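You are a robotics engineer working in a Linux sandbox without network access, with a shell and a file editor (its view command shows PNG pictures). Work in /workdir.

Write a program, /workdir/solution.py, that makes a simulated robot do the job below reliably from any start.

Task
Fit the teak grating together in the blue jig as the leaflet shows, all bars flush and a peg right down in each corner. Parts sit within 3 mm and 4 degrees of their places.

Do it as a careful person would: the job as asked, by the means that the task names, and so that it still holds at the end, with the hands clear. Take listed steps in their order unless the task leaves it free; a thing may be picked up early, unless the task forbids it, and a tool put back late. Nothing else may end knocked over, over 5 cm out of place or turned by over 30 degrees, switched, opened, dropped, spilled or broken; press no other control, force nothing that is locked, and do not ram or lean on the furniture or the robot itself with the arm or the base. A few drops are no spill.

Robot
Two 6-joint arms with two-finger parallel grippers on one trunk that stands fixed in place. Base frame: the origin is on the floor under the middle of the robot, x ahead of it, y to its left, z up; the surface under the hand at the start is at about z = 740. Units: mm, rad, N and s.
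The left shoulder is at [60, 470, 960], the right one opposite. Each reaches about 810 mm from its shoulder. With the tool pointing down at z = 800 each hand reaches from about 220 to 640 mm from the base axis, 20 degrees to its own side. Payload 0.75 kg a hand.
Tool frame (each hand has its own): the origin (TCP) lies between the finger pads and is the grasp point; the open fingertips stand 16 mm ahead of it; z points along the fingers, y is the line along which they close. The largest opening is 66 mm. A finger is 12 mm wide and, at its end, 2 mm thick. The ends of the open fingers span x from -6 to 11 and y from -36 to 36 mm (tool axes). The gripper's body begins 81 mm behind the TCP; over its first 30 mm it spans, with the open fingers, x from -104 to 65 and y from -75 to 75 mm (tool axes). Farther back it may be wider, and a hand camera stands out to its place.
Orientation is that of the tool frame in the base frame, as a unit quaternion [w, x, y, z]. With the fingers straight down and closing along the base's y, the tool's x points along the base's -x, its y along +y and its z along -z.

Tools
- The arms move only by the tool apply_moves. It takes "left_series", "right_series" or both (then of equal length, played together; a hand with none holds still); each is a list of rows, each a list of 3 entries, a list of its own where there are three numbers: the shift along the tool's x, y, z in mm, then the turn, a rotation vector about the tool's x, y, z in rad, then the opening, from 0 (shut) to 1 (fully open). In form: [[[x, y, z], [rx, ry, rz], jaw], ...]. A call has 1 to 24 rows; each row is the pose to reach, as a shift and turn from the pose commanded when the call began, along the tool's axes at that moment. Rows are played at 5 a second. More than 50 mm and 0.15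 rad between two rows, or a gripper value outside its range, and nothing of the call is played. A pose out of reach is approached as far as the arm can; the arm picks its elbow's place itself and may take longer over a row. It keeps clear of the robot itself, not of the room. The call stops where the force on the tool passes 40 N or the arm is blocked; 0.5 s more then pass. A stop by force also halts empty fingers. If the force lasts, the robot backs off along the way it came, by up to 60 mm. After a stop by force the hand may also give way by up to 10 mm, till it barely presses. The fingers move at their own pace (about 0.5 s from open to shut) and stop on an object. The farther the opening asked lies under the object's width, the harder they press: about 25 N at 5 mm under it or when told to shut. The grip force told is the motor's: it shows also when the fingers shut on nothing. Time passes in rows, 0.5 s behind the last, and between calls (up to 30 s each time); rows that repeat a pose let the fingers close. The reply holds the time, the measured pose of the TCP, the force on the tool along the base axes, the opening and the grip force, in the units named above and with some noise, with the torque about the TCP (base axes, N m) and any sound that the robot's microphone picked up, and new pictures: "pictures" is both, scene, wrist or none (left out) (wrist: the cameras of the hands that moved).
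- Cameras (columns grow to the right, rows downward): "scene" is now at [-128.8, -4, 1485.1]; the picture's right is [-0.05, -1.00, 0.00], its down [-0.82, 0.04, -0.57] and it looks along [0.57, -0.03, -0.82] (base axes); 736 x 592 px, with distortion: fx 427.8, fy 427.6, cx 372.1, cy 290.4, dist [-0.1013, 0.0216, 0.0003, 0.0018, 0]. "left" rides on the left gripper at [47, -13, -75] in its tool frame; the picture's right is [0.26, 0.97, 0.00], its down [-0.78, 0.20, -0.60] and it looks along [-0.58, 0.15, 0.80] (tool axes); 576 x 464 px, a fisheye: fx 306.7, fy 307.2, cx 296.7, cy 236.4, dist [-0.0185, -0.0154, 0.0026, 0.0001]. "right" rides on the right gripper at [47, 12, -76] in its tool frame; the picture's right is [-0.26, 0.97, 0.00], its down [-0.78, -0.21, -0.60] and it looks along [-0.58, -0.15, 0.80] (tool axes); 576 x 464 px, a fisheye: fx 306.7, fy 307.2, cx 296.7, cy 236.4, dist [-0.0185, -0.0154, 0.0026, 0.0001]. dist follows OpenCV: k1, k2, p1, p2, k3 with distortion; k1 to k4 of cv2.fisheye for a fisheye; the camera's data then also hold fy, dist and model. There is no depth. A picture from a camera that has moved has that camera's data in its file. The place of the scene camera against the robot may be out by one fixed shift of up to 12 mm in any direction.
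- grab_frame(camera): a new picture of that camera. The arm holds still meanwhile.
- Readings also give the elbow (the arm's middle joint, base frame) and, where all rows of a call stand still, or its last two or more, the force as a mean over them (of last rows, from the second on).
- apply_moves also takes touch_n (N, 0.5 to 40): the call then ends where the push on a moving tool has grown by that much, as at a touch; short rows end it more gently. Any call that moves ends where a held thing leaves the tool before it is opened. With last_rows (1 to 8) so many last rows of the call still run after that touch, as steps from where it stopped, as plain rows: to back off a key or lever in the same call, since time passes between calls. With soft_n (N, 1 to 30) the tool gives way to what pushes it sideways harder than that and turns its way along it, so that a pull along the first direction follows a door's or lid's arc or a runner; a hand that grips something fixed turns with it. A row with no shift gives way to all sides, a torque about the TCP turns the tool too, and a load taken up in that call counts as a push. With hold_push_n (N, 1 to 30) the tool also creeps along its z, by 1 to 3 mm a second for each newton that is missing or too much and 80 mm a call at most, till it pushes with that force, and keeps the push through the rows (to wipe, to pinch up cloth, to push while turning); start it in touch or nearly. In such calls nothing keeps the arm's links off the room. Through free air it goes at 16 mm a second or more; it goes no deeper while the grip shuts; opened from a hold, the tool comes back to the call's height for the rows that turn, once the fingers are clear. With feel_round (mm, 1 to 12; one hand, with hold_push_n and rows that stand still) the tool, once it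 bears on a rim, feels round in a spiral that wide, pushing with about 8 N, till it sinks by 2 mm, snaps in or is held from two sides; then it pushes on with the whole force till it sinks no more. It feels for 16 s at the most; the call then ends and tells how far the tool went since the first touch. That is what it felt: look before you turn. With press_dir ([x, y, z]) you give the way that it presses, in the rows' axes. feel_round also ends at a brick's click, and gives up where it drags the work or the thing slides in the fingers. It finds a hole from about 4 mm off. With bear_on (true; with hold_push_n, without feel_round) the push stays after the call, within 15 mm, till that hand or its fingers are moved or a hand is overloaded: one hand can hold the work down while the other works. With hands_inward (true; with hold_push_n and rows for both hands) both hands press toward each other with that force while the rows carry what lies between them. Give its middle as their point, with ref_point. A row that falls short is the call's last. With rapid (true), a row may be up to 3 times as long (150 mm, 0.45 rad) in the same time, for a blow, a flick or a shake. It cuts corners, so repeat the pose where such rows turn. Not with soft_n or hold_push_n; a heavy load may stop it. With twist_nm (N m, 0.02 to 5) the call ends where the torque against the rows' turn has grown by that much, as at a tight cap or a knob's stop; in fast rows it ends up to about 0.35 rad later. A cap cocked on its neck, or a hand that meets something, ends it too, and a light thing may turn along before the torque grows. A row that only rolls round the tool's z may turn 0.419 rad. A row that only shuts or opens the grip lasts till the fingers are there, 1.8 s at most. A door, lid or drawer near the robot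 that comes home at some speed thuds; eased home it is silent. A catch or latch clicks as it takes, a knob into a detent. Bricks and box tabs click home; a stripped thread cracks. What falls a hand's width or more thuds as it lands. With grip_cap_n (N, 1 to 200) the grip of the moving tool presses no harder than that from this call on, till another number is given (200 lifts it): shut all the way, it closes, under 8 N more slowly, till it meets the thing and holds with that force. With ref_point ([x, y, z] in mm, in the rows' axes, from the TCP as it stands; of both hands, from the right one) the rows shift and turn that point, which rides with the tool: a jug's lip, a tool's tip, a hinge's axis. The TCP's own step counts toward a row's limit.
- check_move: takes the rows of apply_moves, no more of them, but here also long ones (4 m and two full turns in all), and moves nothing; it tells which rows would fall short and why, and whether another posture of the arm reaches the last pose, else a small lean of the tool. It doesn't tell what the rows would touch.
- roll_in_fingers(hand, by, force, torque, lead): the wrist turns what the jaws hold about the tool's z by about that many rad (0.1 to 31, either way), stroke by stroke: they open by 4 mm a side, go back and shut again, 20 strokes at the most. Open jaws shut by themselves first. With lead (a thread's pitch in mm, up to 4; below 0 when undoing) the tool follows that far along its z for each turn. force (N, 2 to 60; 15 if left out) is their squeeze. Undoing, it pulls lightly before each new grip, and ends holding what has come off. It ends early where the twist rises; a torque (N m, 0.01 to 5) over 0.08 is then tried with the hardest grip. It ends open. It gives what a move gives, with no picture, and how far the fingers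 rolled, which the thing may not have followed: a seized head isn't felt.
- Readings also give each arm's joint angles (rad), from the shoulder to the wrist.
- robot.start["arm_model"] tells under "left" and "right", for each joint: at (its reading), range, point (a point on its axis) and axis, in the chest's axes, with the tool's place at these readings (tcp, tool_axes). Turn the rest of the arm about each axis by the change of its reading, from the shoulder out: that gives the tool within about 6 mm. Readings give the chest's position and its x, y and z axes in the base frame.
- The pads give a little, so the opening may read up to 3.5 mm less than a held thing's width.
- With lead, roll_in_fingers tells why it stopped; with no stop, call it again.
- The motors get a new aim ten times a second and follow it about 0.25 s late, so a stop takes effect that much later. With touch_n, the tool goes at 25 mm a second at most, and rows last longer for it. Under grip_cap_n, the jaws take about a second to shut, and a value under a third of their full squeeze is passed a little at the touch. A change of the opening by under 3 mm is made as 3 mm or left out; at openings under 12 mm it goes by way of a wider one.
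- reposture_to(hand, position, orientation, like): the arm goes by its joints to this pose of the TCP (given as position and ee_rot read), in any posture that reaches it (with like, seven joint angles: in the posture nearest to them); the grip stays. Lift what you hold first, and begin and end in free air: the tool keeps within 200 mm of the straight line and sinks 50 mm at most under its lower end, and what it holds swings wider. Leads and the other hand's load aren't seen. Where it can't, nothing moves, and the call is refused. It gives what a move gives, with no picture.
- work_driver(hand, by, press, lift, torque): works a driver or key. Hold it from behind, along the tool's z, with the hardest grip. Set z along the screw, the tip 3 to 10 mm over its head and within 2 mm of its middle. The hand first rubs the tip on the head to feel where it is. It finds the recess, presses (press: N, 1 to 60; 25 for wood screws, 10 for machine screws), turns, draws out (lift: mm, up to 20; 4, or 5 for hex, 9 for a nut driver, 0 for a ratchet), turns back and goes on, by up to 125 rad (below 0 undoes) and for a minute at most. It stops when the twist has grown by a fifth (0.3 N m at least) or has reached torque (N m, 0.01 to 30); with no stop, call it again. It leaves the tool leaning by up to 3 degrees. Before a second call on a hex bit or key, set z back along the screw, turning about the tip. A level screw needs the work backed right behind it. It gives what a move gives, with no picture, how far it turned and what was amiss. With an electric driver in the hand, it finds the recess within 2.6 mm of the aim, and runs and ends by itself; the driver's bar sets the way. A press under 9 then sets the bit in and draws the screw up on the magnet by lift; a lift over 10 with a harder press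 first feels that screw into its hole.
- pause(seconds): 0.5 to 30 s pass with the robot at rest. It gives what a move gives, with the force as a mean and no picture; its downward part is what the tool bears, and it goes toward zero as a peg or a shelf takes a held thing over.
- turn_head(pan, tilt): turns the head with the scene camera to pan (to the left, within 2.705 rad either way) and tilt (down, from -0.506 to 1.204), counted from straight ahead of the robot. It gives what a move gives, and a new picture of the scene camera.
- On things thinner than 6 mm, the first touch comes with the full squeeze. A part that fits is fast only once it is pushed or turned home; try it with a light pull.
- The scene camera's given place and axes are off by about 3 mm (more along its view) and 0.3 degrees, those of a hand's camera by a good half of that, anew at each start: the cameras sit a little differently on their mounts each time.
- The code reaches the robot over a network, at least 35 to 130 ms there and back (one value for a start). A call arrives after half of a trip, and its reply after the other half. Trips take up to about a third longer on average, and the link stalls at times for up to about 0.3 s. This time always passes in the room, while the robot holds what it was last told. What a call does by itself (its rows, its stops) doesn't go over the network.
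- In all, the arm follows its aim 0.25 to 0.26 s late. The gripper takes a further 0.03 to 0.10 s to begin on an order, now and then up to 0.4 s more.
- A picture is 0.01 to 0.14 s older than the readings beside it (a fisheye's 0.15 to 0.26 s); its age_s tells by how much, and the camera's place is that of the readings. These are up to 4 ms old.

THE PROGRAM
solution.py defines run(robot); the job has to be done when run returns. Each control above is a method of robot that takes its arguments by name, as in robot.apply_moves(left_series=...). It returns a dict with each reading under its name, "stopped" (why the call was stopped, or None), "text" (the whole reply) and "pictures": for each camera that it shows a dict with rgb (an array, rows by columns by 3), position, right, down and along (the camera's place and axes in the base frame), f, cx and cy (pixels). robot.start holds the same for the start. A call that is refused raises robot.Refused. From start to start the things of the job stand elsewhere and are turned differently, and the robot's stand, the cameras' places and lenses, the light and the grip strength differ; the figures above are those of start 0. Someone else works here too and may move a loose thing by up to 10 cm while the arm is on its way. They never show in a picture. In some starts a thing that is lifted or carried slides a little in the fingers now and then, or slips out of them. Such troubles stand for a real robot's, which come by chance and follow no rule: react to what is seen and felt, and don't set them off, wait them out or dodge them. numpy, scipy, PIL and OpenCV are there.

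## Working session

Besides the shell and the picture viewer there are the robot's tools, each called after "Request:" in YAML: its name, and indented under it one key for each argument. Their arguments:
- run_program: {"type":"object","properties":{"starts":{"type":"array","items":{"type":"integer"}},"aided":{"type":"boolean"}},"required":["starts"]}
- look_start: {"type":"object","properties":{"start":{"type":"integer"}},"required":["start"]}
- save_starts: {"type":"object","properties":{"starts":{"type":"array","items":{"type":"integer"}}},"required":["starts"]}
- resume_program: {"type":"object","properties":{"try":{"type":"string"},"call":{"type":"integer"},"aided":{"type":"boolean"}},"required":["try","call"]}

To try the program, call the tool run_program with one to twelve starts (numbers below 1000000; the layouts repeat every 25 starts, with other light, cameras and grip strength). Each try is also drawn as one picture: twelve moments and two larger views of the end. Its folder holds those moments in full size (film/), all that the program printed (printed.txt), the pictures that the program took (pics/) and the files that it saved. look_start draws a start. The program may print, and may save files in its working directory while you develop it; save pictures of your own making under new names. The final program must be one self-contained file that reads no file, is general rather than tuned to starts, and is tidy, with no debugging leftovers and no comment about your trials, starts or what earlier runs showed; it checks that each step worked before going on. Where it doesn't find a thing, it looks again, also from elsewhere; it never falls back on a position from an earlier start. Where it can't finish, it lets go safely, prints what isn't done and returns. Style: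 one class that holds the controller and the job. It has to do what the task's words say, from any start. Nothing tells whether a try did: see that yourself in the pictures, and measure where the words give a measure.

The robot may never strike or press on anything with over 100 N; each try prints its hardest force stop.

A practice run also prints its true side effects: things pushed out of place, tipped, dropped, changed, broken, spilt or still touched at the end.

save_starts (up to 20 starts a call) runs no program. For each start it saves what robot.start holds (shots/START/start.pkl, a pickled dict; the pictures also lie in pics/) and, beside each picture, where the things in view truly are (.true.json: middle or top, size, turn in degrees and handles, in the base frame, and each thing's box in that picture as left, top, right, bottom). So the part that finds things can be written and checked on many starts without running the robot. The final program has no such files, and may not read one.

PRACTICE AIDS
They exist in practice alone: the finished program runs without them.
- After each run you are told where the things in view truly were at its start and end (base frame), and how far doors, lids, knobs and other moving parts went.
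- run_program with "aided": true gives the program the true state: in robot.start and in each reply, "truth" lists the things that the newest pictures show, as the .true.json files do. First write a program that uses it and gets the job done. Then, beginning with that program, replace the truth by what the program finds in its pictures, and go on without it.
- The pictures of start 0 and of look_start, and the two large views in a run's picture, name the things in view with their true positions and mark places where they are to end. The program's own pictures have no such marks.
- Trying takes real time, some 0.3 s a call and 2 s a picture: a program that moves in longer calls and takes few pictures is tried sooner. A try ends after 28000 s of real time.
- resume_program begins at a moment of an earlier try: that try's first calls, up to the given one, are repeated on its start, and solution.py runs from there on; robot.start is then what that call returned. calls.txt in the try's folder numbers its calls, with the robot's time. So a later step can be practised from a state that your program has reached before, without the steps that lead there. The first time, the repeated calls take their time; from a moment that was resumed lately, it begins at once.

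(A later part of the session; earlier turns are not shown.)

```bash
cd /workdir && cat src/d_search.py src/d_zgrips.py
```

```text
# ---------------------------------------------------------------------------- searching the table

CELL = 2.0
GRID_START = np.array([150.0, -760.0])
GRID = np.stack(np.meshgrid(np.arange(400), np.arange(760), indexing="ij"), -1) * CELL + GRID_START


def from_above(view, image, z):
    """The image laid onto the table's grid at height z; rows run along x, columns along y."""
    return sample(image, project(view, np.dstack([GRID, np.broadcast_to(z, GRID.shape[:2])])))


def likeness(view, material):
    """Per pixel 0 for the pale table and 1 for the material, whatever the colour cast."""
    colours = chroma(cv2.GaussianBlur(view.rgb, (0, 0), 0.6))
    bright = view.rgb[..., 1] > np.percentile(view.rgb[..., 1], 75)
    contrast = CHROMA[material] - CHROMA[PALE]
    share = (colours - np.median(colours[bright], axis=0)) @ contrast / (contrast @ contrast)
    return np.where(view.clear > 1, share, 0).astype(np.float32)


def find_jig(view):
    blue = (from_above(view, likeness(view, BLUE), TABLE + PLATE) > 0.55).astype(np.uint8)
    blue = cv2.morphologyEx(blue, cv2.MORPH_OPEN, np.ones((3, 3), np.uint8))
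    _, labels, stats, _ = cv2.connectedComponentsWithStats(blue)
    for label in 1 + np.argsort(-stats[1:, cv2.CC_STAT_AREA])[:3]:
        centre, size, angle = cv2.minAreaRect(GRID[labels == label].astype(np.float32))
        yaw = np.radians(angle + 90 * (size[0] < size[1])) % np.pi
        jig = thing("jig", shift(*centre, TABLE) @ turn(2, yaw))
        fit([view], [jig], [jig], [resting(jig, 20, 0.1)], (8, 5, 3, 3))
        if jig.met > 30 and agreement(jig) > 0.5:
            return jig
    return None


def find_leaflet(view, jig):
    """A box that fills the room of the white leaflet, which leans back behind the jig."""
    offset = GRID - jig.pose[:2, 3]
    white = from_above(view, likeness(view, BLUE), TABLE) > 0.2
    white &= (offset[..., 0] > 135) & (abs(offset[..., 1]) < 450)
    white = cv2.morphologyEx(white.astype(np.uint8), cv2.MORPH_OPEN, np.ones((5, 5), np.uint8))
    count, labels, stats, _ = cv2.connectedComponentsWithStats(white)
    if count < 2 or stats[1:, cv2.CC_STAT_AREA].max() < 3000:
        return shift(*jig.pose[:3, 3] + [140, 0, 0]) @ turn(1, 0.5) @ shift(100, 0, 120), np.array([100, 260, 220])
    white = labels == 1 + stats[1:, cv2.CC_STAT_AREA].argmax()
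    columns = np.flatnonzero(white.any(0))
    front = GRID[white.argmax(0)[columns], columns]
    slope = np.median(front[20:, 0] - front[:-20, 0]) / (20 * CELL)
    depth = front[:, 0] - slope * front[:, 1]
    ends = front[abs(depth - np.median(depth)) < 12][[0, -1]]
    face = shift(*ends.mean(0), TABLE) @ turn(2, -np.arctan(slope)) @ turn(1, 0.5)
    return face @ shift(100, 0, 120), np.array([100, np.linalg.norm(ends[1] - ends[0]) / 2 + 15, 220])


def oblongs(evidence, sizes, turns, least):
    """Places where an oblong of one of the sizes stands out: score, size and pose, best first."""
    side, found = int(np.hypot(*evidence.shape)), []
    for yaw in np.arange(turns) * np.pi / turns:
        # The map is turned so that an oblong of this heading runs along its columns.
        axes = turn(2, yaw)[:2, :2]
        origin = np.array(evidence.shape) / 2 - axes @ [side / 2, side / 2]
        turned = cv2.warpAffine(evidence, np.c_[axes[::-1, ::-1], origin[::-1]], (side, side),
                                flags=cv2.INTER_LINEAR | cv2.WARP_INVERSE_MAP)
        for size in sizes:
            length, width = (int(extent / CELL) | 1 for extent in size)
            strip, cap = cv2.blur(turned, (3, length)), cv2.blur(turned, (width, 3))
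            rim = sum(np.roll(strip, s * (width // 2 + 4), 1) + np.roll(cap, s * (length // 2 + 4), 0)
                      for s in (-1, 1))
            score = cv2.blur(turned, (width, length)) - 0.35 * rim
            peaks = (score > least) & (score == cv2.dilate(score, np.ones((11, 7), np.uint8)))
            found += [(score[tuple(cell)], size,
                       shift(*GRID_START + CELL * (origin + axes @ cell)) @ turn(2, yaw))
                      for cell in np.argwhere(peaks)]
    return sorted(found, key=lambda match: -match[0])


def surface(known, points):
    """Height of the table, or of the known things on it, at the points (x, y)."""
    eye, flat = np.array([500, 0, 1e6]), points.reshape(-1, 2)
    directions = unit(np.c_[flat, np.full(len(flat), TABLE)] - eye)
    heights = eye[2] + cast(known, eye, directions)[0] * directions[:, 2]
    return np.maximum(heights, TABLE).reshape(points.shape[:-1])


def settled(kind, place, known):
    """The plane on which a bar would come to rest if let down at that place."""
    reach, slopes = MODELS[kind].half[0] - 3, np.linspace(-0.4, 0.4, 81)
    along = np.linspace(-reach, reach, 61)
    heights = surface(known, place[:2, 3] + along[:, None] * place[:2, 0])
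    middles = (heights - slopes[:, None] * along).max(1)
    return shift(z=middles.min()) @ place @ turn(1, -np.arctan(slopes[middles.argmin()]))


def overlaps(item, others):
    """Whether much of the item's long axis runs through the others."""
    axis = np.eye(3)[item.model.half.argmax()] * (item.model.half - 4)
    spine = carry(item.pose, np.linspace(-1, 1, 31)[:, None] * axis)
    return np.mean(gaps(spine, boxes_of(others), -np.inf) < 1) > 0.3


def teak_marks(view, known):
    """Per pixel: how surely it shows no teak, and how surely teak of no known thing."""
    teak = np.clip(2.5 * (likeness(view, TEAK) - 0.15), 0, 1)
    pixels = np.indices(teak.shape)[::-1].reshape(2, -1).T.astype(float)
    expected = (cast(known, view.pose[:3, 3], rays(view, pixels))[1] == TEAK).reshape(teak.shape)
    expected = cv2.dilate(expected.astype(np.uint8), np.ones((7, 7) if view.fisheye else (3, 3)))
    return np.dstack([(1 - teak) * (view.clear > 2), teak * (1 - expected)]).astype(np.float32)


def fit_bar(views, kinds, place, known):
    """The bar, of whichever kind and on whichever face, that best fits at about that place."""
    plane, guesses, several = settled(kinds[0], place, known), [], len(views) > 1
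    for spread in ([6, 6, 0, 0, 0, 0.04], [6, 6, 5, 0.25, 0.05, 0.04])[:1 + several]:
        for kind, roll in product(kinds, range(4 if several else 1)):
            bar = thing(kind, lying(kind, plane, roll))
            free = freedom(bar, spread, bar.pose @ turn(0, -roll * np.pi / 2))
            guesses.append(refine(views, known, free, COARSE[1:] if several else (4, 3, 3)))
        if max(map(agreement, guesses)) > 0.8:
            break
    return max(guesses, key=agreement)


def find_bars(views, kinds, known):
    """Finds bars of these kinds, best match first.

    One view serves for bars upright on the table; several also tell how they lie, and on what.
    """
    marks, layers = [teak_marks(view, known) for view in views], []
    for z in TABLE + np.arange(7, 57 if len(views) > 1 else 15, 7):
        seen = np.max([from_above(view, mark, z) for view, mark in zip(views, marks)], axis=0)
        layers.append((1 - seen[..., 0]) * seen[..., 1])
    teak = np.minimum(layers[1:], layers[:-1]).max(0)
    bars, left, failures = [], list(kinds), 0
    for _, (length, _), place in oblongs(teak, {(2 * MODELS[kind].half[0], 22) for kind in kinds}, 60, 0.25):
        wanted = [kind for kind in sorted(set(left)) if 2 * MODELS[kind].half[0] == length]
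        middle = place[:2, 3] + np.linspace(-80, 80, 9)[:, None] * place[:2, 0]
        if wanted and failures < 6 and np.mean(surface(bars, middle) > TABLE + 1) < 0.3:
            bar = fit_bar(views, wanted, place, known + bars)
            if bar.met > 25 * len(views) and agreement(bar) > 0.5 and not overlaps(bar, known + bars):
                bars.append(bar)
                left.remove(bar.kind)
            else:
                failures += 1
    return bars


def oak_marks(view):
    """Per pixel up to 1 where a small thing is yellower than its surroundings, but not teak."""
    oak, teak = likeness(view, OAK), likeness(view, TEAK)
    reddish = cv2.dilate((teak > 0.15 + 0.42 * np.maximum(oak, 0)).astype(np.uint8), np.ones((3, 3)))
    ground = cv2.medianBlur((np.clip(oak + 1, 0.9, 2) * 120).astype(np.uint8), 61) / 120 - 1
    return (np.clip(2.5 * (oak - np.minimum(ground, 0.4)), 0, 1) * (1 - reddish)).astype(np.float32)


def peg_guesses(views, floor):
    """Poses of pegs that might stand or lie on the floor, from where the views agree on oak."""
    levels = []
    for z in (floor + height for height in (PEG_RADIUS, PEG_LENGTH / 2, PEG_LENGTH - 4)):
        total, weights = 0, 0.02
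        for view in views:
            seen = from_above(view, np.dstack([oak_marks(view), (view.clear > 2).astype(np.float32)]), z)
            offset = np.linalg.norm(GRID - view.pose[:2, 3], axis=2)
            weight = seen[..., 1] * (150 / np.hypot(offset, view.pose[2, 3] - z)) ** 2
            total, weights = total + weight * np.sqrt(seen[..., 0]), weights + weight
        levels.append(((total / weights) ** 2).astype(np.float32))
    return ([place @ shift(z=PEG_LENGTH / 2) for _, _, place
             in oblongs(np.minimum(levels[1], levels[2]), [(6, 6)], 1, 0.3)[:8]]
            + [place @ shift(z=PEG_RADIUS) @ turn(1, np.pi / 2) for _, _, place
               in oblongs(levels[0], [(26, 6)], 18, 0.3)[:12]])


def find_pegs(views, known):
    """Finds pegs on the table, in the rack or on the known things, best match first."""
    poses = [shift(z=TABLE) @ pose for pose in peg_guesses(views, TABLE)]
    poses += [shift(z=floor) @ pose for pose in peg_guesses(views, surface(known, GRID))
              for floor in surface(known, pose[None, :2, 3]) if floor > TABLE + 1]
    guesses, pegs = [thing("peg", pose) for pose in poses], []
    for peg in guesses:
        nearest = sorted(views, key=lambda view: np.linalg.norm(view.pose[:3, 3] - peg.pose[:3, 3]))
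        refine(nearest[:4], known, resting(peg, 2.5, 0.1), (5, 3, 3))
    for peg in sorted(guesses, key=agreement, reverse=True):
        if agreement(peg) > 0.4 and not overlaps(peg, [k for k in known if k.kind != "jig"] + pegs):
            pegs.append(peg)
    return pegs


# ---------------------------------------------------------------------------- keeping clear


def boxes_of(items):
    """Pose and half size of a box round each solid of the items."""
    boxes = []
    for item in items:
        if item.kind == "peg":
            boxes.append((item.pose, item.model.half))
        else:
            boxes += [(item.pose @ shift(*(low + high) / 2), (high - low) / 2)
                      for low, high in item.model.slabs]
    return boxes


def gaps(points, boxes, floor=TABLE):
    """Distance of each point from the nearest box or the floor; negative inside."""
    nearest = points[:, 2] - floor
    middle = points.mean(0)
    extent = np.linalg.norm(points - middle, axis=1).max() + 40
    for pose, half in boxes:
        if (abs((middle - pose[:3, 3]) @ pose[:3, :3]) - half).max() < extent:
            nearest = np.minimum(nearest, (abs((points - pose[:3, 3]) @ pose[:3, :3]) - half).max(1))
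    return nearest


def cage(low, high, spacing):
    """Points on the surface of a box."""
    ticks = [np.linspace(a, b, int(np.ceil((b - a) / spacing)) + 1) for a, b in zip(low, high)]
    points = np.array(list(product(*ticks)))
    return points[((points == low) | (points == high)).any(1)]


HAND_BODY = np.concatenate([cage((-30, -75, -105), (30, 75, -80), 15),
                            cage((30, -25, -98), (66, 25, -70), 12),
                            cage((-105, -22, -140), (-50, 22, -103), 20),
                            cage((-40, -40, -230), (40, 40, -105), 40)])


def finger_points(opening):
    """Points on both fingers, in the tool frame."""
    return np.array([[x, s * (opening / 2 + y), FINGER_TIP - t]
                     for t in (0, 4, 8, 13, 19, 26, 34, 43, 52, 62, 72, 85) for s in (-1, 1)
                     for x in np.linspace(-1.5 - 0.4 * t, 8.5 + 0.25 * t, 2 + t // 14)
                     for y in (0, min(2.1 + 0.43 * t, 28))])


def stance(side, pose):
    """A pose as the wrist's bearing, range and height, and the hand's yaw, pitch and lean."""
    wrist = pose[:3, 3] - HAND * pose[:3, 2] - shoulder(side)
    yaw, lean, pitch = Rotation.from_matrix((pose @ hand_down(0))[:3, :3]).as_euler("ZXY")
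    yaw = (yaw - heading(wrist) + np.pi) % (2 * np.pi) - np.pi
    return np.array([heading(wrist), np.hypot(*wrist[:2]), wrist[2], yaw, -pitch, lean])


def from_stance(side, bearing, distance, height, yaw, pitch, lean):
    wrist = shoulder(side) + [distance * np.cos(bearing), distance * np.sin(bearing), height]
    return shift(*wrist) @ hand_down(bearing + yaw, pitch, lean) @ shift(z=HAND)


def route(side, start, goal, rise, retreat):
    """Poses from start to goal that keep a load level, arched up and toward the shoulder."""
    first, last = stance(side, start), stance(side, goal)
    change = last - first
    length = np.linalg.norm(goal[:3, 3] - start[:3, 3]) + 2 * max(rise, retreat)
    turning = abs(change[0] + change[3]) + np.hypot(change[4], change[5])
    poses = []
    for t in np.linspace(0, 1, int(max(length / 28, turning / 0.085, abs(change[3]) / 0.12)) + 2)[1:]:
        arch = min(1, 3 * t, 3 - 3 * t) * np.array([0, -retreat, rise, 0, 0, 0])
        poses.append(from_stance(side, *(first + t * change + arch)))
    return poses


# ---------------------------------------------------------------------------- grips

TIP = shift(3.5, 0, FINGER_TIP)
LEANS = [0.0] + [s * lean for lean in (0.18, 0.34, 0.45, 0.54, 0.62) for s in (1, -1)]


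def grip(hand, width, play, cost, face=np.eye(4), leans=(0.0,)):
    """face: the level frame, in the part, of the side it is taken from. hand: the fingertips' pose
    in that frame. play: the open fingers' room on either side."""
    return Record(pose=face @ hand @ inverse(TIP), face=face, width=width, opening=width + 2 * play,
                  cost=cost, leans=leans)


def grips_for(kind, rolls):
    """The ways to hold a part, for a bar while it lies in these rolls; pitching the hand gains reach."""
    half = MODELS[kind].half
    if kind == "peg":
        grips = [grip(shift(z=half[2] - 9) @ hand_down(0, pitch), 2 * PEG_RADIUS, 7, 3 * abs(pitch - 0.2))
                 for pitch in (0.2, 0.35, 0.5, 0.65, 0.78, -0.78)]
        return grips + [grip(shift(x=2.5) @ hand_down(0, np.pi / 2), 2 * PEG_RADIUS, 7, 2)]
    offsets = [(100, 0.3), (50, 0), (0, 0.5)] if half[0] > 100 else [(50, 0), (0, 1.5)]
    grips = [grip(shift(10 * pitch - offset, 0, 0.5 + 1.5 * pitch) @ hand_down(0, pitch),
                  2 * half[1 + roll % 2], 6, cost + 2 * pitch,
                  turn(0, -roll * np.pi / 2) @ turn(2, yaw) @ shift(z=half[2 - roll % 2] - 10), LEANS)
             for roll in rolls for yaw in (0, np.pi)[:1 + roll % 2]
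             for offset, cost in offsets for pitch in (0.05, 0.25, 0.45, 0.62, 0.75)]
    if half[0] > 100:
        grips += [grip(shift(offset, 3 * np.sin(pitch), 2 + 5 * np.sin(pitch)) @ hand_down(np.pi / 2, pitch),
                       31.2, 4.5, 4 + abs(offset) / 100 + 2 * pitch)
                  for offset in (-100, -50, 0, 50, 100) for pitch in (0.2, 0.45, 0.65, 0.8)]
    return grips


def leaning(hold, lean):
    """The tool's pose in a bar that it takes with the hand leant over sideways.

    The lower finger reaches well down the bar's side; the jaws then roll the bar into line.
    """
    pivot = hold.face @ shift(y=-np.sign(lean) * hold.width / 2)
    return pivot @ shift(z=-min(12 * abs(lean), 4.5)) @ turn(0, lean) @ inverse(pivot) @ hold.pose


def roll_of(part):
    """By how many quarter turns a bar lies rolled over, either way."""
    return 0 if part.kind == "peg" else round(abs(heading(part.pose[2, [2, 1]])) / (np.pi / 2))


def tipping(kind, plane, roll):
    """A bar on its edge, halfway to lying on the plane in that roll; the hand holds it from +y."""
    edge = plane @ shift(y=-MODELS[kind].half[1 + roll % 2])
    return edge @ turn(0, np.pi / 4) @ inverse(edge) @ lying(kind, plane, roll)


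def likenesses(kind):
    """The turns that leave a part looking the same."""
    if kind != "peg":
        return [np.eye(4), turn(2, np.pi)]
    return [turn(0, flip) @ turn(2, spin) for flip in (0, np.pi) for spin in np.arange(24) * np.pi / 12]


def distance_from(part, place):
    """How far the worst corner of the part lies from where it would in its place."""
    half = part.model.half * ([0, 0, 1] if part.kind == "peg" else 1)
    corners = np.array(list(product((-1, 1), repeat=3))) * half
    return min(np.linalg.norm(carry(part.pose @ like, corners) - carry(place, corners), axis=1).max()
               for like in likenesses(part.kind))


def ends(kind):
    """The points of a part that decide whether it goes into its place."""
    length, _, height = MODELS[kind].half
    if kind == "peg":
        return np.array([[0, 0, -height]])
    return np.array([[15 - length, 0, 0], [length - 15, 0, 0]])
```

```bash
cd /workdir && cat src/e_arm.py
```

```text
# ---------------------------------------------------------------------------- the job

# How far above its place a part first meets what guides it.
ENGAGEMENT = {"long frame rail": 8, "long bearer": 8, "short frame rail": 10, "cross slat": 10, "peg": 20}
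MOST_TRIES = 14  # legs and fresh starts for one part
FREE_FALL = 5.0  # a peg is let go this far above its seat
# Offsets, away from the shoulder and across that, for one attempt after another to seat a part.
SEARCH_STEPS = ((0, 0), (-0.7, 0), (1.2, 0), (-1.8, 0), (0, 1.8), (0, -1.8), (2.5, 0), (-3, 0))
# How far a held part can lie from its intended grip: shift and turn in the tool frame.
GRIP_SPREAD = np.array([3, 0.4, 3, 0.008, 0.05, 0.008])
JAW_PLAY = np.array([40, 0.6, 25, 0.02, 0.8, 0.02])
# Views of the jig and the pegs: aim ahead of and aside from the jig, yaw, pitch, height.
SURVEY = ((-40, 0, 0, 0.05, 150), (-110, 150, 0.8, -0.25, 150), (0, 60, 0.7, 0.3, 85),
          (-40, 0, -0.8, 0.3, 85), (-160, 50, -0.7, -0.3, 140))
HEAD_POSES = (None, (0, 0.9), (0.4, 0.9), (-0.4, 0.9))


class GratingJob:
    """The arms' controller and the job."""

    def __init__(self, robot):
        self.robot = robot
        self.arms = [Record(name=name, side=side, jaw=FULL_OPENING, command=None, held=None,
                            lag=np.zeros((2, 6)), mount=from_twist(CAMERA_MOUNT[name]),
                            errors=np.zeros(len(CALIBRATION_SPREAD)), sightings=[],
                            covariance=np.diag(CALIBRATION_SPREAD ** 2), correction=np.eye(4))
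                     for name, side in (("left", 1), ("right", -1))]
        self.jig = self.area = self.last_seen = None
        self.loose, self.fitted, self.vacated, self.fixtures = [], [], [], []
        self.read(robot.start)

    # ------------------------------------------------------------------------ moving

    def read(self, reply):
        self.reply = reply
        for arm in self.arms:
            w, x, y, z = reply[arm.name + "_ee_rot"]
            pose = shift(*reply[arm.name + "_position"])
            pose[:3, :3] = Rotation.from_quat([x, y, z, w]).as_matrix()
            arm.q, arm.opening = backward(arm.side, pose), reply[arm.name + "_width"]

    @staticmethod
    def tool(arm, q=None):
        """Where the tool truly is, or would be at the readings q."""
        return arm.correction @ true_forward(arm.side, arm.q if q is None else q, arm.errors)

    @staticmethod
    def joints_for(arm, pose):
        return true_backward(arm.side, inverse(arm.correction) @ pose, arm.errors)

    def reset_command(self, arm):
        """Makes the commanded pose known again, just where the arm stands."""
        arm.command = np.clip(arm.q + resting_lag(arm.q), JOINT_LOW, JOINT_HIGH)
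        pose = forward(arm.side, arm.command)
        x, y, z, w = Rotation.from_matrix(pose[:3, :3]).as_quat().tolist()
        self.read(self.robot.reposture_to(hand=arm.name, position=pose[:3, 3].tolist(),
                                          orientation=[w, x, y, z],
                                          like=self.reply[arm.name + "_joint angles"]))

    def play(self, arm, commands, picture=False):
        """Commands the joints through these angles; False if the robot stopped the move."""
        rows, last = [], arm.command
        for command in (np.clip(q, JOINT_LOW, JOINT_HIGH) for q in commands):
            probe = difference(forward(arm.side, last + (command - last) / 10), forward(arm.side, last))
            count = int(max(np.linalg.norm(probe[:3]) / 4.0, np.linalg.norm(probe[3:]) / 0.012,
                            abs(command - last).max() / 0.16)) + 1
            rows += list(np.linspace(last, command, count + 1)[1:])
            last = command
        rows += [last] * (3 if picture else 1)
        while rows:
            batch, rows = rows[:24], rows[24:]
            origin = inverse(forward(arm.side, arm.command))
            twists = [to_twist(origin @ forward(arm.side, q)).tolist() for q in batch]
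            series = [[twist[:3], twist[3:], arm.jaw / FULL_OPENING] for twist in twists]
            self.read(self.robot.apply_moves(**{arm.name + "_series": series},
                                             pictures="wrist" if picture and not rows else "none"))
            arm.command = batch[-1]
            if self.reply["stopped"]:
                self.reset_command(arm)
            if arm.held:
                arm.held.pose = self.tool(arm) @ arm.grip
                if arm.opening < arm.hold.width - 5:
                    arm.held = None
                    raise RuntimeError("it slipped out of the fingers")
            if self.reply["stopped"]:
                return False
        return True

    def follow(self, arm, path, learn=True, **how):
        """Takes the joints' readings along the path, leading each joint by its friction."""
        commands, here = [], arm.q
        for q in path:
            moving, rising = abs(q - here) > 0.001, (q > here).astype(int)
            lag = np.where(moving, (friction_lag(q) + arm.lag)[rising, range(6)], resting_lag(q))
            if not commands and abs(here + lag - arm.command).max() > 0.015:
                commands.append(here + lag)
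            commands.append(np.where(moving, q, here) + lag)
            here = np.where(moving, q, here)
        done = self.play(arm, commands, **how)
        short = np.clip(here - arm.q, -0.008, 0.008)
        arm.lag[rising[moving], moving] += 0.4 * learn * short[moving]
        return done

    def move(self, arm, *poses, **how):
        arm.lag[:] = 0
        return self.follow(arm, [self.joints_for(arm, pose) for pose in poses], **how)

    def obstacles(self, without=None):
        return self.fixtures + boxes_of(self.scene(without))

    def travel(self, arm, goal, **how):
        """Moves through free air, by the flattest route that keeps hand and load clear."""
        arm.correction = np.eye(4)
        start, boxes = self.tool(arm), self.obstacles(arm.held)
        points = np.r_[finger_points(arm.opening), HAND_BODY]
        if arm.held:
            points = np.r_[points, carry(arm.grip, cage(-arm.held.model.half, arm.held.model.half, 15))]
        wanted = min(18, *(gaps(carry(pose, points), boxes).min() - 4 for pose in (start, goal)))
        best, most = None, -np.inf
        for rise, retreat in ((0, 0), (25, 0), (25, 50), (60, 30), (25, 110), (70, 110), (40, 180),
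                              (120, 60), (120, 180)):
            poses = route(arm.side, start, goal, rise, retreat)
            room = min(gaps(carry(pose, points), boxes).min() for pose in poses)
            room += 1000 * min(0, *(slack(self.joints_for(arm, pose)) + 0.02 for pose in poses))
            if room > most:
                best, most = poses, room
            if room >= wanted:
                break
        if most < min(0, wanted):
            raise RuntimeError("there is no free way for the arm")
        if not self.move(arm, *best, **how):
            raise RuntimeError("the arm was stopped on its way")

    def park(self, arm):
        pose = shift(300, 480 * arm.side, 1020) @ hand_down(0)
        if np.linalg.norm(self.tool(arm)[:3, 3] - pose[:3, 3]) > 50:
            self.travel(arm, pose)

    # ------------------------------------------------------------------------ seeing

    def scene(self, without=None):
        return [item for item in [self.jig] + self.fitted + self.loose if item and item is not without]

    def hand_view(self, arm):
        """A picture from the arm at rest, posed by the arm's readings."""
        if arm.name not in self.reply.get("pictures", {}):
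            self.play(arm, [], picture=True)
        view = make_view(self.reply["pictures"][arm.name])
        view.pose = self.tool(arm) @ arm.mount
        return view

    @staticmethod
    def camera_model(arm, q):
        return lambda errors: true_forward(arm.side, q, errors) @ arm.mount

    def camera_freedom(self, arm, view):
        """How far the camera may lie from where the calibration has it."""
        slope = jacobian(self.camera_model(arm, arm.q), arm.errors)
        return freedom(view, slope @ arm.covariance @ slope.T + np.diag(POSE_SPREAD ** 2),
                       shift(*view.pose[:3, 3]))

    def calibrate(self, arm):
        """Fits the arm's errors to all its sightings of the jig."""
        for _ in range(3):
            normal = np.diag(CALIBRATION_SPREAD ** -2)
            pull = -normal @ arm.errors
            for q, pose, weight in arm.sightings:
                camera = self.camera_model(arm, q)
                slope = jacobian(camera, arm.errors)
                normal = normal + slope.T @ weight @ slope
                pull = pull + slope.T @ weight @ difference(pose, camera(arm.errors))
            arm.covariance = np.linalg.inv(normal)
            arm.errors = arm.errors + arm.covariance @ pull

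    def sight_jig(self, arm):
        """Finds the camera's pose from the jig and adds that to the calibration."""
        view = self.hand_view(arm)
        guess = view.pose
        for tilt in ((0, 0), (0.08, 0), (-0.08, 0), (0, 0.08), (0, -0.08)):
            view.pose = guess @ from_twist([0, 0, 0, *tilt, 0])
            reaches = (10, 6, 4, 3) if len(arm.sightings) > 2 else (30, 24, 16, 12, 8, 5, 3, 3)
            information = fit([view], self.scene(), [self.jig], [self.camera_freedom(arm, view)], reaches)
            if self.jig.met > 80 and agreement(self.jig) > 0.6:
                spread = np.linalg.inv(information + 1e-6 * np.eye(6)) + np.diag(POSE_SPREAD ** 2)
                arm.sightings.append((arm.q, view.pose, np.linalg.inv(spread)))
                self.calibrate(arm)
                return view
        return None

    def viewpoint(self, arm, target, yaw, pitch, height):
        """A tool pose in reach whose camera looks at the target; yaw counts from the arm's line."""
        outward = unit((target - shoulder(arm.side)) * [1, 1, 0])
        pose = hand_down(heading(outward) + yaw, pitch)
        camera = pose @ arm.mount
        pose[:3, 3] = target - camera[:3, 3] + (height + camera[2, 3]) * camera[:3, 2] / camera[2, 2]
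        points, boxes = np.r_[finger_points(FULL_OPENING), HAND_BODY], self.obstacles()
        for _ in range(40):
            if slack(self.joints_for(arm, pose)) > 0.1 and gaps(carry(pose, points), boxes).min() > 15:
                break
            pose[:3, 3] -= 10 * outward
        return pose
```

```bash
cd /workdir && cat src/f_job.py
```

```text
    def overview(self):
        """The scene camera's picture with both arms out of the way."""
        for arm in self.arms:
            self.park(arm)
        return make_view(self.robot.grab_frame(camera="scene")["pictures"]["scene"])

    def survey(self):
        """Finds the jig and the bars from above, calibrates both arms and finds the pegs."""
        for arm in self.arms:
            arm.mount, _ = fit_mount(self.robot.start["pictures"][arm.name], arm.mount, arm.opening)
            self.reset_command(arm)
        for head in HEAD_POSES:
            if head:
                self.robot.turn_head(pan=head[0], tilt=head[1])
            view = self.overview()
            self.jig = find_jig(view)
            if self.jig:
                break
        else:
            raise RuntimeError("the jig is nowhere to be seen")
        self.fixtures = [find_leaflet(view, self.jig)]
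        self.loose = find_bars([view], [kind for kind, _ in leaflet_steps() if kind != "peg"], [self.jig])
        views = []
        for arm in self.arms:
            for ahead, aside, yaw, pitch, height in SURVEY:
                target = self.jig.pose[:3, 3] + [ahead, aside * arm.side, 0]
                self.travel(arm, self.viewpoint(arm, target, yaw * arm.side, pitch, height), picture=True)
                views.append(self.sight_jig(arm))
            self.park(arm)
            if len(arm.sightings) < 3:
                raise RuntimeError(f"the {arm.name} hand's camera does not make out the jig")
        self.loose += find_pegs([view for view in views if view], self.scene())[:4]
        corners = np.concatenate([carry(item.pose, item.model.edges[:, 0]) for item in self.scene()])
        self.area = corners[:, :2].min(0), corners[:, :2].max(0)

    def measure_load(self, arm, view, reaches):
        """Finds how the part lies between the jaws, whose faces it must be flat against."""
        part, tool, results = arm.held, self.tool(arm), []
        for slide, pivot in [(0, 0)] + list(product((0, -9, 9), (0, -0.07, 0.07, -0.15, 0.15, -0.3, 0.3))):
            part.pose = tool @ TIP @ shift(x=slide) @ turn(1, pivot) @ inverse(TIP) @ arm.grip
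            free = freedom(part, GRIP_SPREAD * (0.25 if arm.measured and not results else 1), tool @ TIP)
            fit([view], self.scene(), [part], [free], COARSE if results else reaches)
            results.append((agreement(part) - 0.1 * bool(results), part.pose, part.met, part.in_sight))
            if results[-1][0] > 0.7 or part.in_sight < 12 and len(results) == 1:
                break
        _, part.pose, part.met, part.in_sight = max(results, key=lambda result: result[0])
        moved = to_twist(inverse(TIP) @ inverse(tool) @ part.pose @ inverse(arm.nominal) @ TIP)
        arm.grip = TIP @ from_twist(np.clip(moved, -JAW_PLAY, JAW_PLAY)) @ inverse(TIP) @ arm.nominal
        arm.measured = agreement(part) > 0.7

    def look(self, arm, reaches=COARSE):
        """Updates the hand's pose, its load and the loose parts near it from one picture."""
        view = self.hand_view(arm)
        if arm.held:
            self.measure_load(arm, view, reaches)
        near = [item for item in self.scene() if item is not arm.held and
                np.linalg.norm(item.pose[:3, 3] - view.pose[:3, 3])
                < 200 + np.linalg.norm(item.model.slabs[0, 0])]
        loose = [item for item in near if any(item is part for part in self.loose)]
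        calibrated, best = self.camera_model(arm, arm.q)(arm.errors), None
        poses = [item.pose for item in loose]
        for start, steps in ((view.pose, reaches), (calibrated, COARSE), (calibrated, MEDIUM), (view.pose, FINE)):
            view.pose = start
            for item, pose in zip(loose, poses):
                item.pose = pose
            if arm.held:
                arm.held.pose = start @ inverse(arm.mount) @ arm.grip
            fit([view], self.scene(), near, [self.camera_freedom(arm, view)]
                + [resting(item, 6, 0.05) for item in loose], steps)
            share = sum(item.met for item in near) / (1 + sum(item.in_sight for item in near))
            if not best or share > best[0]:
                best = share, view.pose, [dict(vars(item)) for item in near]
            if share > 0.7:
                break
        share, view.pose, states = best
        for item, state in zip(near, states):
            vars(item).update(state)
        for item, pose in zip(loose, poses):
            if agreement(item) < 0.45:
                item.pose = pose
        if share > 0.4:
            arm.correction = view.pose @ inverse(calibrated)
        view.pose = self.tool(arm) @ arm.mount
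        if arm.held:
            arm.held.pose = self.tool(arm) @ arm.grip
        return view

    def look_round(self, point):
        """Pictures of a spot from several sides, by the hand on its side of the table."""
        arm, other = self.arms if point[1] > 0 else self.arms[::-1]
        self.park(other)
        arm.jaw, views = FULL_OPENING, []
        for yaw, pitch in ((0.9, 0.3), (0, 0.25), (-0.9, 0.3), (0, -0.2)):
            self.travel(arm, self.viewpoint(arm, np.r_[point[:2], TABLE], yaw, pitch, 140), picture=True)
            views.append(self.look(arm))
        return views

    def search(self, kind, place):
        """Looks for missing parts of a kind: from above, then closely, ever farther from the last seen."""
        above, spots = self.overview(), [self.last_seen]
        for part in [part for part in self.loose if part.kind != "peg" and part.pose[2, 3] < TABLE + 16]:
            if agreement(refine([above], self.scene(part), resting(thing(part.kind, part.pose), 6, 0.04),
                                (4, 3, 3))) < 0.3:
                self.forget(part)
        if kind != "peg":
            bars = find_bars([above], [kind] * self.missing(kind), self.scene())
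            spots = [bar.pose[:2, 3] for bar in bars] + spots
        raster = product(*(np.linspace(low + 50, high - 50, int((high - low) / 170) + 1)
                           for low, high in zip(*self.area)))
        for spot in spots + sorted(raster, key=lambda point: np.linalg.norm(point - self.last_seen)):
            views, seated = self.look_round(spot), thing(kind, place)
            refine(views, self.scene(), freedom(seated, [1, 1, 3, 0.01, 0.01, 0.005]), FINE)
            if seated.met > 40 and agreement(seated) > 0.7:
                found = [seated]
            elif kind == "peg":
                found = find_pegs(views, self.scene())[:self.missing(kind)]
            else:
                found = find_bars(views, [kind] * self.missing(kind), self.scene())
            self.loose += found
            if found:
                return found
        return []

    def forget(self, part):
        self.loose = [other for other in self.loose if other is not part]

    def to_do(self, kind):
        return [step for step, _ in leaflet_steps()[len(self.fitted):]].count(kind)

    def missing(self, kind):
        """How many parts of the kind are neither fitted nor known to lie somewhere."""
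        return self.to_do(kind) - [part.kind for part in self.loose].count(kind)

    # ------------------------------------------------------------------------ planning

    def strain(self, arm, pose, opening, boxes):
        """A cost for putting the tool there; infinite if it is out of reach or would collide."""
        if pose[2, 2] > -0.5:
            return np.inf
        q = true_backward(arm.side, pose, arm.errors)
        room = slack(q)
        if room > 0.02:
            room = min(room, slack(true_backward(arm.side, shift(z=40) @ pose, arm.errors)))
        if room < 0.02:
            return np.inf
        fingers = gaps(carry(pose, finger_points(opening)), boxes).min()
        if fingers < 0.6:
            return np.inf
        body = gaps(carry(pose, HAND_BODY), boxes).min()
        if body < 6:
            return np.inf
        shortfalls = 1 - np.array([room / 0.12, q[4] / 0.55, fingers / 4, body / 15])
        return np.maximum(shortfalls, 0) @ [4, 10, 2.5, 3] + 0.3 * abs(q[5])

    def approach(self, arm, hold, part, pose, leans=(0.0,), opening=None, slant=0.5):
        """The easiest use of a grip on the part if it lay at that pose, or at one like it.

        slant is the steepest that the line between the jaws may be, before any lean is added.
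        """
        likes = [like for like in likenesses(part.kind)
                 if abs((pose @ like @ hold.pose)[2, 1]) < (0.2 if part.kind == "peg" else slant)
                 and (pose @ like @ hold.pose)[2, 2] < -0.5]
        boxes = likes and self.obstacles(part) + boxes_of([thing(part.kind, pose)])
        best = Record(cost=np.inf)
        for lean, like in product(leans, likes):
            if 16 * abs(lean) >= best.cost or abs(lean) * hold.width > 14:
                break
            tool = like @ leaning(hold, lean)
            cost = 16 * abs(lean) + self.strain(arm, pose @ tool, opening or hold.opening, boxes)
            if cost < best.cost:
                best = Record(cost=cost, like=like, tool=tool)
        return best

    def clearings(self, part):
        """Level frames on the bare table: the roomiest for each arm, range and heading."""
        boxes, (low, high), planes = self.obstacles(part), self.area, []
        spine = np.linspace(-1, 1, 15)[:, None] * [part.model.half.max(), 0, 0]
        for arm, distance, yaw in product(self.arms, (370, 470, 570), np.arange(4) * np.pi / 4):
            options = [shift(*shoulder(arm.side)[:2], TABLE) @ turn(2, -arm.side * bearing) @ shift(distance)
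                       @ turn(2, yaw) for bearing in np.arange(-0.2, 1.3, 0.03)]
            points = np.array([carry(option, spine) for option in options])
            room = gaps(points.reshape(-1, 3) + [0, 0, 5], boxes, TABLE - 70).reshape(len(options), -1).min(1)
            room *= ((points[..., :2] > low) & (points[..., :2] < high)).all((1, 2))
            if room.max() > 30:
                planes.append(options[room.argmax()])
        return planes

    def resting_places(self, part):
        """Free places to set the part down for another grip or the other hand.

        Each is the pose in which it is let go and the pose in which it then lies.
        """
        kind, planes, rolled = part.kind, self.clearings(part), roll_of(part)
        if kind == "peg":
            spots = [self.jig.pose @ shift(x, 168, PLATE + PEG_LENGTH / 2) for x in (0, 50, -50)]
            spots += [plane @ shift(z=PEG_RADIUS) @ turn(1, np.pi / 2) for plane in planes]
        else:
            planes += [plane for length, plane in self.vacated if length == part.model.half[0]]
            tops = ([shift(0, y, PLATE + 8) for y in (50, 0)] if kind.startswith("long") else
                    [shift(x, 81, PLATE + BAR_HEIGHT) for x in (0, 40, -40)])
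            spots = [lying(kind, plane, roll) for roll in {0, rolled}
                     for plane in [self.jig.pose @ top for top in tops] + planes]
        places = [(spot, spot) for spot in spots]
        for roll, plane, yaw in product(range(rolled), planes, (0, np.pi)):
            plane = plane @ turn(2, yaw)
            places.append((tipping(kind, plane, roll), lying(kind, plane, roll)))
        others = boxes_of(item for item in self.loose if item is not part)
        skin = cage(-part.model.half, part.model.half, 10)
        return [place for place in places if gaps(carry(place[1], skin), others, -np.inf).min() > 8]

    @staticmethod
    def present_hold(arm):
        return Record(**{**vars(arm.hold), "pose": inverse(arm.grip)})

    def plan(self, part, place, arm=None):
        """The first leg of the cheapest way to the part's place, maybe by resting places.

        With an arm given, that leg uses the grip in which this arm now holds the part.
        """
        holds = list(product(self.arms, grips_for(part.kind, range(roll_of(part) + 1))))
        if arm:
            holds.append((arm, self.present_hold(arm)))
        effort = np.array([hold.cost for _, hold in holds])

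        def costs(pose, snug=False, slant=0.5):
            return np.array([self.approach(hand, hold, part, pose, opening=snug and hold.width + 5,
                                           slant=slant).cost for hand, hold in holds])
        if arm:
            taking = np.r_[np.full(len(holds) - 1, np.inf), 0]
        else:
            taking = effort + [self.approach(*option, part, part.pose, option[1].leans).cost for option in holds]
        places = [(shift(z=FREE_FALL * (part.kind == "peg")) @ place, place)]
        giving, onward = [costs(places[0][0], snug=True)], [0.0]
        if 8 < (taking + giving[0]).min() and np.isfinite(taking.min()):
            places += self.resting_places(part)
            retaking = [costs(rest) for _, rest in places]
            sideways = np.array([abs(hold.pose[0, 1]) < 0.5 for _, hold in holds])
            giving += [again if release is rest else np.where(sideways, costs(release, True, 0.85), np.inf)
                       for (release, rest), again in zip(places[1:], retaking[1:])]
            legs = np.array([(effort + again + giving).min(1) + 4 for again in retaking])
            onward = np.r_[0, legs[1:, 0]]
            for _ in range(2):
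                onward = np.minimum(onward, (legs + onward).min(1))
        total = taking + np.array(giving) + np.array(onward)[:, None]
        goal, option = np.unravel_index(total.argmin(), total.shape)
        return Record(cost=total.min(), part=part, arm=holds[option][0], hold=holds[option][1],
                      release=places[goal][0], rest=places[goal][1], final=goal == 0)

    # ------------------------------------------------------------------------ handling

    def set_jaw(self, arm, opening, **how):
        arm.jaw = opening
        self.play(arm, [arm.command], **how)

    def glide(self, arm, goal, **how):
        """Moves along a straight line."""
        start = self.tool(arm)
        twist = to_twist(inverse(start) @ goal)
        steps = int(np.linalg.norm(twist[:3]) / 14) + 1
        return self.follow(arm, [self.joints_for(arm, start @ from_twist(twist * (k + 1) / steps))
                                 for k in range(steps)], **how)

    def miss(self, arm, goal, points):
        """How far the points (tool frame) would miss sideways if the shoulder now lowered them."""
        wanted, q = carry(goal, points), arm.q.copy()
        lever = np.linalg.norm((wanted.mean(0) - shoulder(arm.side))[:2])
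        for _ in range(3):
            error = carry(self.tool(arm, q), points) - wanted
            q[1] += error[:, 2].mean() / lever
        return np.linalg.norm(error * [1, 1, 0.3], axis=1).max()

    def aim(self, arm, goal, points, height, tolerance, tries):
        """Sets the arm so that the shoulder alone will lower the tool by height to the goal."""
        target = self.joints_for(arm, goal)
        lever = np.linalg.norm((goal[:3, 3] - shoulder(arm.side))[:2])
        target[1] -= height / lever
        for _ in range(tries):
            above = (carry(self.tool(arm), points) - carry(goal, points))[:, 2].mean()
            if 1 < above < height + 4 and self.miss(arm, goal, points) < tolerance:
                return
            level = abs(arm.q[1] - target[1]) * lever < 0.55 * height
            self.follow(arm, [np.where([0, level, 0, 0, 0, 0], arm.q, target)], picture=True)

    def lower(self, arm, depth):
        """Lowers the tool by the shoulder alone."""
        lever = np.linalg.norm((self.tool(arm)[:3, 3] - shoulder(arm.side))[:2])
        command = arm.q + resting_lag(arm.q)
        command[1] = arm.q[1] + friction_lag(arm.q)[1, 1] + arm.lag[1, 1] + depth / lever
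        self.play(arm, np.linspace(arm.command, command, 3)[1:])

    def push(self, arm, depth, **how):
        """Presses down; the soft arm turns a command slanted toward its shoulder into an upright force."""
        tool = self.tool(arm)
        inward = unit((shoulder(arm.side) - tool[:3, 3]) * [1, 1, 0])
        self.glide(arm, shift(*depth * (0.4 * inward - [0, 0, 1])) @ tool, learn=False, **how)

    def take(self, plan):
        """Picks the part up and measures how it sits in the hand."""
        arm, part, hold = plan.arm, plan.part, plan.hold
        way, tips = self.approach(arm, hold, part, part.pose, hold.leans), TIP[None, :3, 3]
        arm.jaw = FULL_OPENING
        self.travel(arm, shift(z=50) @ part.pose @ way.tool, picture=True)
        self.look(arm)
        self.check_seen(part)
        arm.jaw = hold.opening
        self.glide(arm, shift(z=20) @ part.pose @ way.tool, picture=True)
        self.look(arm, FINE)
        self.check_seen(part)
        goal = part.pose @ way.tool
        self.aim(arm, shift(z=9) @ goal, tips, 7, 1.5, 4)
        self.glide(arm, shift(z=1) @ goal)
        for _ in range(3):
            error = difference(self.tool(arm) @ TIP, goal @ TIP)
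            if np.linalg.norm(error[:2]) < 2 and error[2] < 1.2:
                break
            self.follow(arm, [np.where([0, error[2] < 1.2, 0, 0, 0, 0], arm.q, self.joints_for(arm, goal))])
        self.set_jaw(arm, 0)
        if abs(arm.opening - hold.width) > 3.5:
            raise RuntimeError("the fingers did not shut on it")
        part.pose = part.pose @ way.like
        found = to_twist(inverse(TIP) @ inverse(self.tool(arm)) @ part.pose @ hold.pose @ TIP)
        arm.held, arm.hold, arm.origin, arm.nominal = part, hold, part.pose, inverse(hold.pose)
        arm.measured = False
        arm.grip = TIP @ from_twist(found * [1, 0, 1, 0, 1, 0]) @ inverse(TIP) @ arm.nominal
        self.glide(arm, shift(z=40) @ self.tool(arm), picture=True)
        self.look(arm)

    def check_seen(self, part):
        if agreement(part) < 0.45:
            raise RuntimeError("it is not where it was")

    def seat(self, arm, place, depth, offset):
        """One attempt to lower the held part by depth into its place; how high it then stands."""
        part = arm.held

        def goal():
            return shift(*offset, depth) @ place @ inverse(arm.grip)

        def points():
            return carry(arm.grip, ends(part.kind))

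        def heights():
            return (carry(self.tool(arm), points()) - carry(place, ends(part.kind)))[:, 2]
        self.aim(arm, shift(z=7) @ goal(), points(), 5, 2.0, 2)
        for _ in range(3):
            self.look(arm, MEDIUM)
            self.aim(arm, goal(), points(), 4.5, 1.0, 4)
            if self.miss(arm, goal(), points()) < 1.2:
                break
        self.note("aimed", arm, place)
        self.lower(arm, heights().mean() - depth + 3)
        self.note("lower", arm, place)
        if depth and heights().max() > depth - 3:
            self.push(arm, 5 if part.kind == "peg" else 8, picture=True)
            self.note("push ", arm, place)
        if depth and heights().mean() < depth - 2:
            sideways = (self.tool(arm) @ arm.grip - place)[:2, 3] / 2
            self.glide(arm, shift(*sideways, 0 if part.kind == "peg" else -5) @ place @ inverse(arm.grip),
                       learn=False, picture=True)
            self.note("glide", arm, place)
        arm.measured = False
        self.look(arm, MEDIUM)
        self.note("down ", arm, place)
        self.reset_command(arm)
        return heights().max()

    def put(self, arm, release, rest, depth=0):
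        """Steers the held part to where it is let go; its place guides it for the last depth."""
        part = arm.held
        for opening in (arm.hold.opening, arm.hold.width + 5):
            way = self.approach(arm, self.present_hold(arm), part, release, opening=opening, slant=0.85)
            if np.isfinite(way.cost):
                release = release @ way.like
                break
        else:
            raise RuntimeError("it sits badly in the hand")
        outward = unit((release[:3, 3] - shoulder(arm.side))[:2])
        self.travel(arm, shift(z=depth + 25) @ release @ inverse(arm.grip), picture=True)
        arm.measured = False
        self.look(arm)
        for out, aside in SEARCH_STEPS if depth else SEARCH_STEPS[:2]:
            offset = out * outward + aside * outward[::-1] * [-1, 1]
            if self.seat(arm, release, depth, offset) < max(depth - 4, 4):
                break
            self.glide(arm, shift(z=depth + 14) @ release @ inverse(arm.grip), picture=True)
        else:
            raise RuntimeError("it would not go down")
        arm.held, part.pose, tool = None, rest, self.tool(arm)
        on_edge = abs(tool[2, 1]) > 0.5
        self.set_jaw(arm, arm.hold.width + 5 if on_edge else opening)
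        if on_edge:  # the upper finger draws it over
            self.glide(arm, shift(*30 * unit(tool[:2, 1]) * -np.sign(tool[2, 1])) @ tool)
        self.withdraw(arm)

    def withdraw(self, arm):
        self.glide(arm, shift(z=20) @ self.tool(arm))
        arm.jaw = FULL_OPENING
        self.glide(arm, shift(z=25) @ self.tool(arm), picture=True)

    def let_go(self, arm):
        """Sets down what the hand still holds, if need be on whatever is below, and lifts the hand clear."""
        part = arm.held
        if part:
            try:
                self.put(arm, arm.origin, arm.origin)
            except RuntimeError:
                if arm.held:
                    skin = carry(part.pose, cage(-part.model.half, part.model.half, 5))
                    room = (skin[:, 2] - surface(self.scene(part), skin[:, :2])).min()
                    arm.held = None
                    self.glide(arm, shift(z=-room) @ self.tool(arm))
                self.last_seen = part.pose[:2, 3]
                self.forget(part)
        if arm.jaw < FULL_OPENING:
            self.set_jaw(arm, min(max(arm.opening + 8, arm.jaw), FULL_OPENING))
            self.withdraw(arm)

    def note(self, *args):
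        pass

    # ------------------------------------------------------------------------ the steps

    def bring(self, plan, place):
        """Carries out one leg of a plan."""
        arm, part = plan.arm, plan.part
        self.park(self.arms[arm is self.arms[0]])
        self.take(plan)
        if part.kind != "peg" and arm.origin[2, 3] < TABLE + 16:
            plane = shift(*arm.origin[:2, 3], TABLE) @ turn(2, heading(arm.origin[:2, 0]))
            self.vacated.append((part.model.half[0], plane))
        plan = self.plan(part, place, arm)
        if not np.isfinite(plan.cost):
            raise RuntimeError("it sits badly in the hand")
        guided = ENGAGEMENT[part.kind] - FREE_FALL * (part.kind == "peg")
        self.put(arm, plan.release, plan.rest, guided * plan.final)
        self.look(arm, MEDIUM if plan.final else COARSE)
        self.note("left ", arm, plan.rest, part)
        self.check_seen(part)
        if plan.final:
            part.pose = place

    def install(self, kind, place):
        """Fits a part of the kind into that place; False if that could not be done."""
        parts, lost = [], False
        for _ in range(MOST_TRIES):
            part = None
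            try:
                for arm in self.arms:
                    self.let_go(arm)
                if self.missing(kind) and (lost or self.missing(kind) == self.to_do(kind)):
                    parts, lost = self.search(kind, place), False
                parts = ([part for part in parts if any(part is other for other in self.loose)]
                         or [part for part in self.loose if part.kind == kind])
                if not parts:
                    return False
                part = min(parts, key=lambda option: distance_from(option, place))
                if distance_from(part, place) > 2.5:
                    plan = min((self.plan(part, place) for part in parts), key=lambda option: option.cost)
                    if not np.isfinite(plan.cost):
                        print(f"{kind}: out of reach")
                        return False
                    parts = [part := plan.part]
                    self.bring(plan, place)
                if distance_from(part, place) <= 2.5:
                    part.pose = place
                    self.forget(part)
                    self.fitted.append(part)
                    return True
            except (RuntimeError, self.robot.Refused) as trouble:
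                print(f"{kind}: {trouble}")
                lost = True
                if part and not any(arm.held for arm in self.arms):
                    self.last_seen = part.pose[:2, 3]
                    self.forget(part)
        return False

    def run(self):
        steps = leaflet_steps()
        try:
            self.survey()
            self.last_seen = self.jig.pose[:2, 3] - [170, 0]
            for kind, place in steps:
                if not self.install(kind, self.jig.pose @ place):
                    break
            for arm in self.arms:
                self.let_go(arm)
            for arm in self.arms:
                self.park(arm)
        except (RuntimeError, self.robot.Refused) as trouble:
            print(f"Stopped: {trouble}")
        undone = [kind for kind, _ in steps[len(self.fitted):]]
        print("Not fitted: " + ", ".join(undone) if undone else "The grating is together.")


def run(robot):
    GratingJob(robot).run()
```

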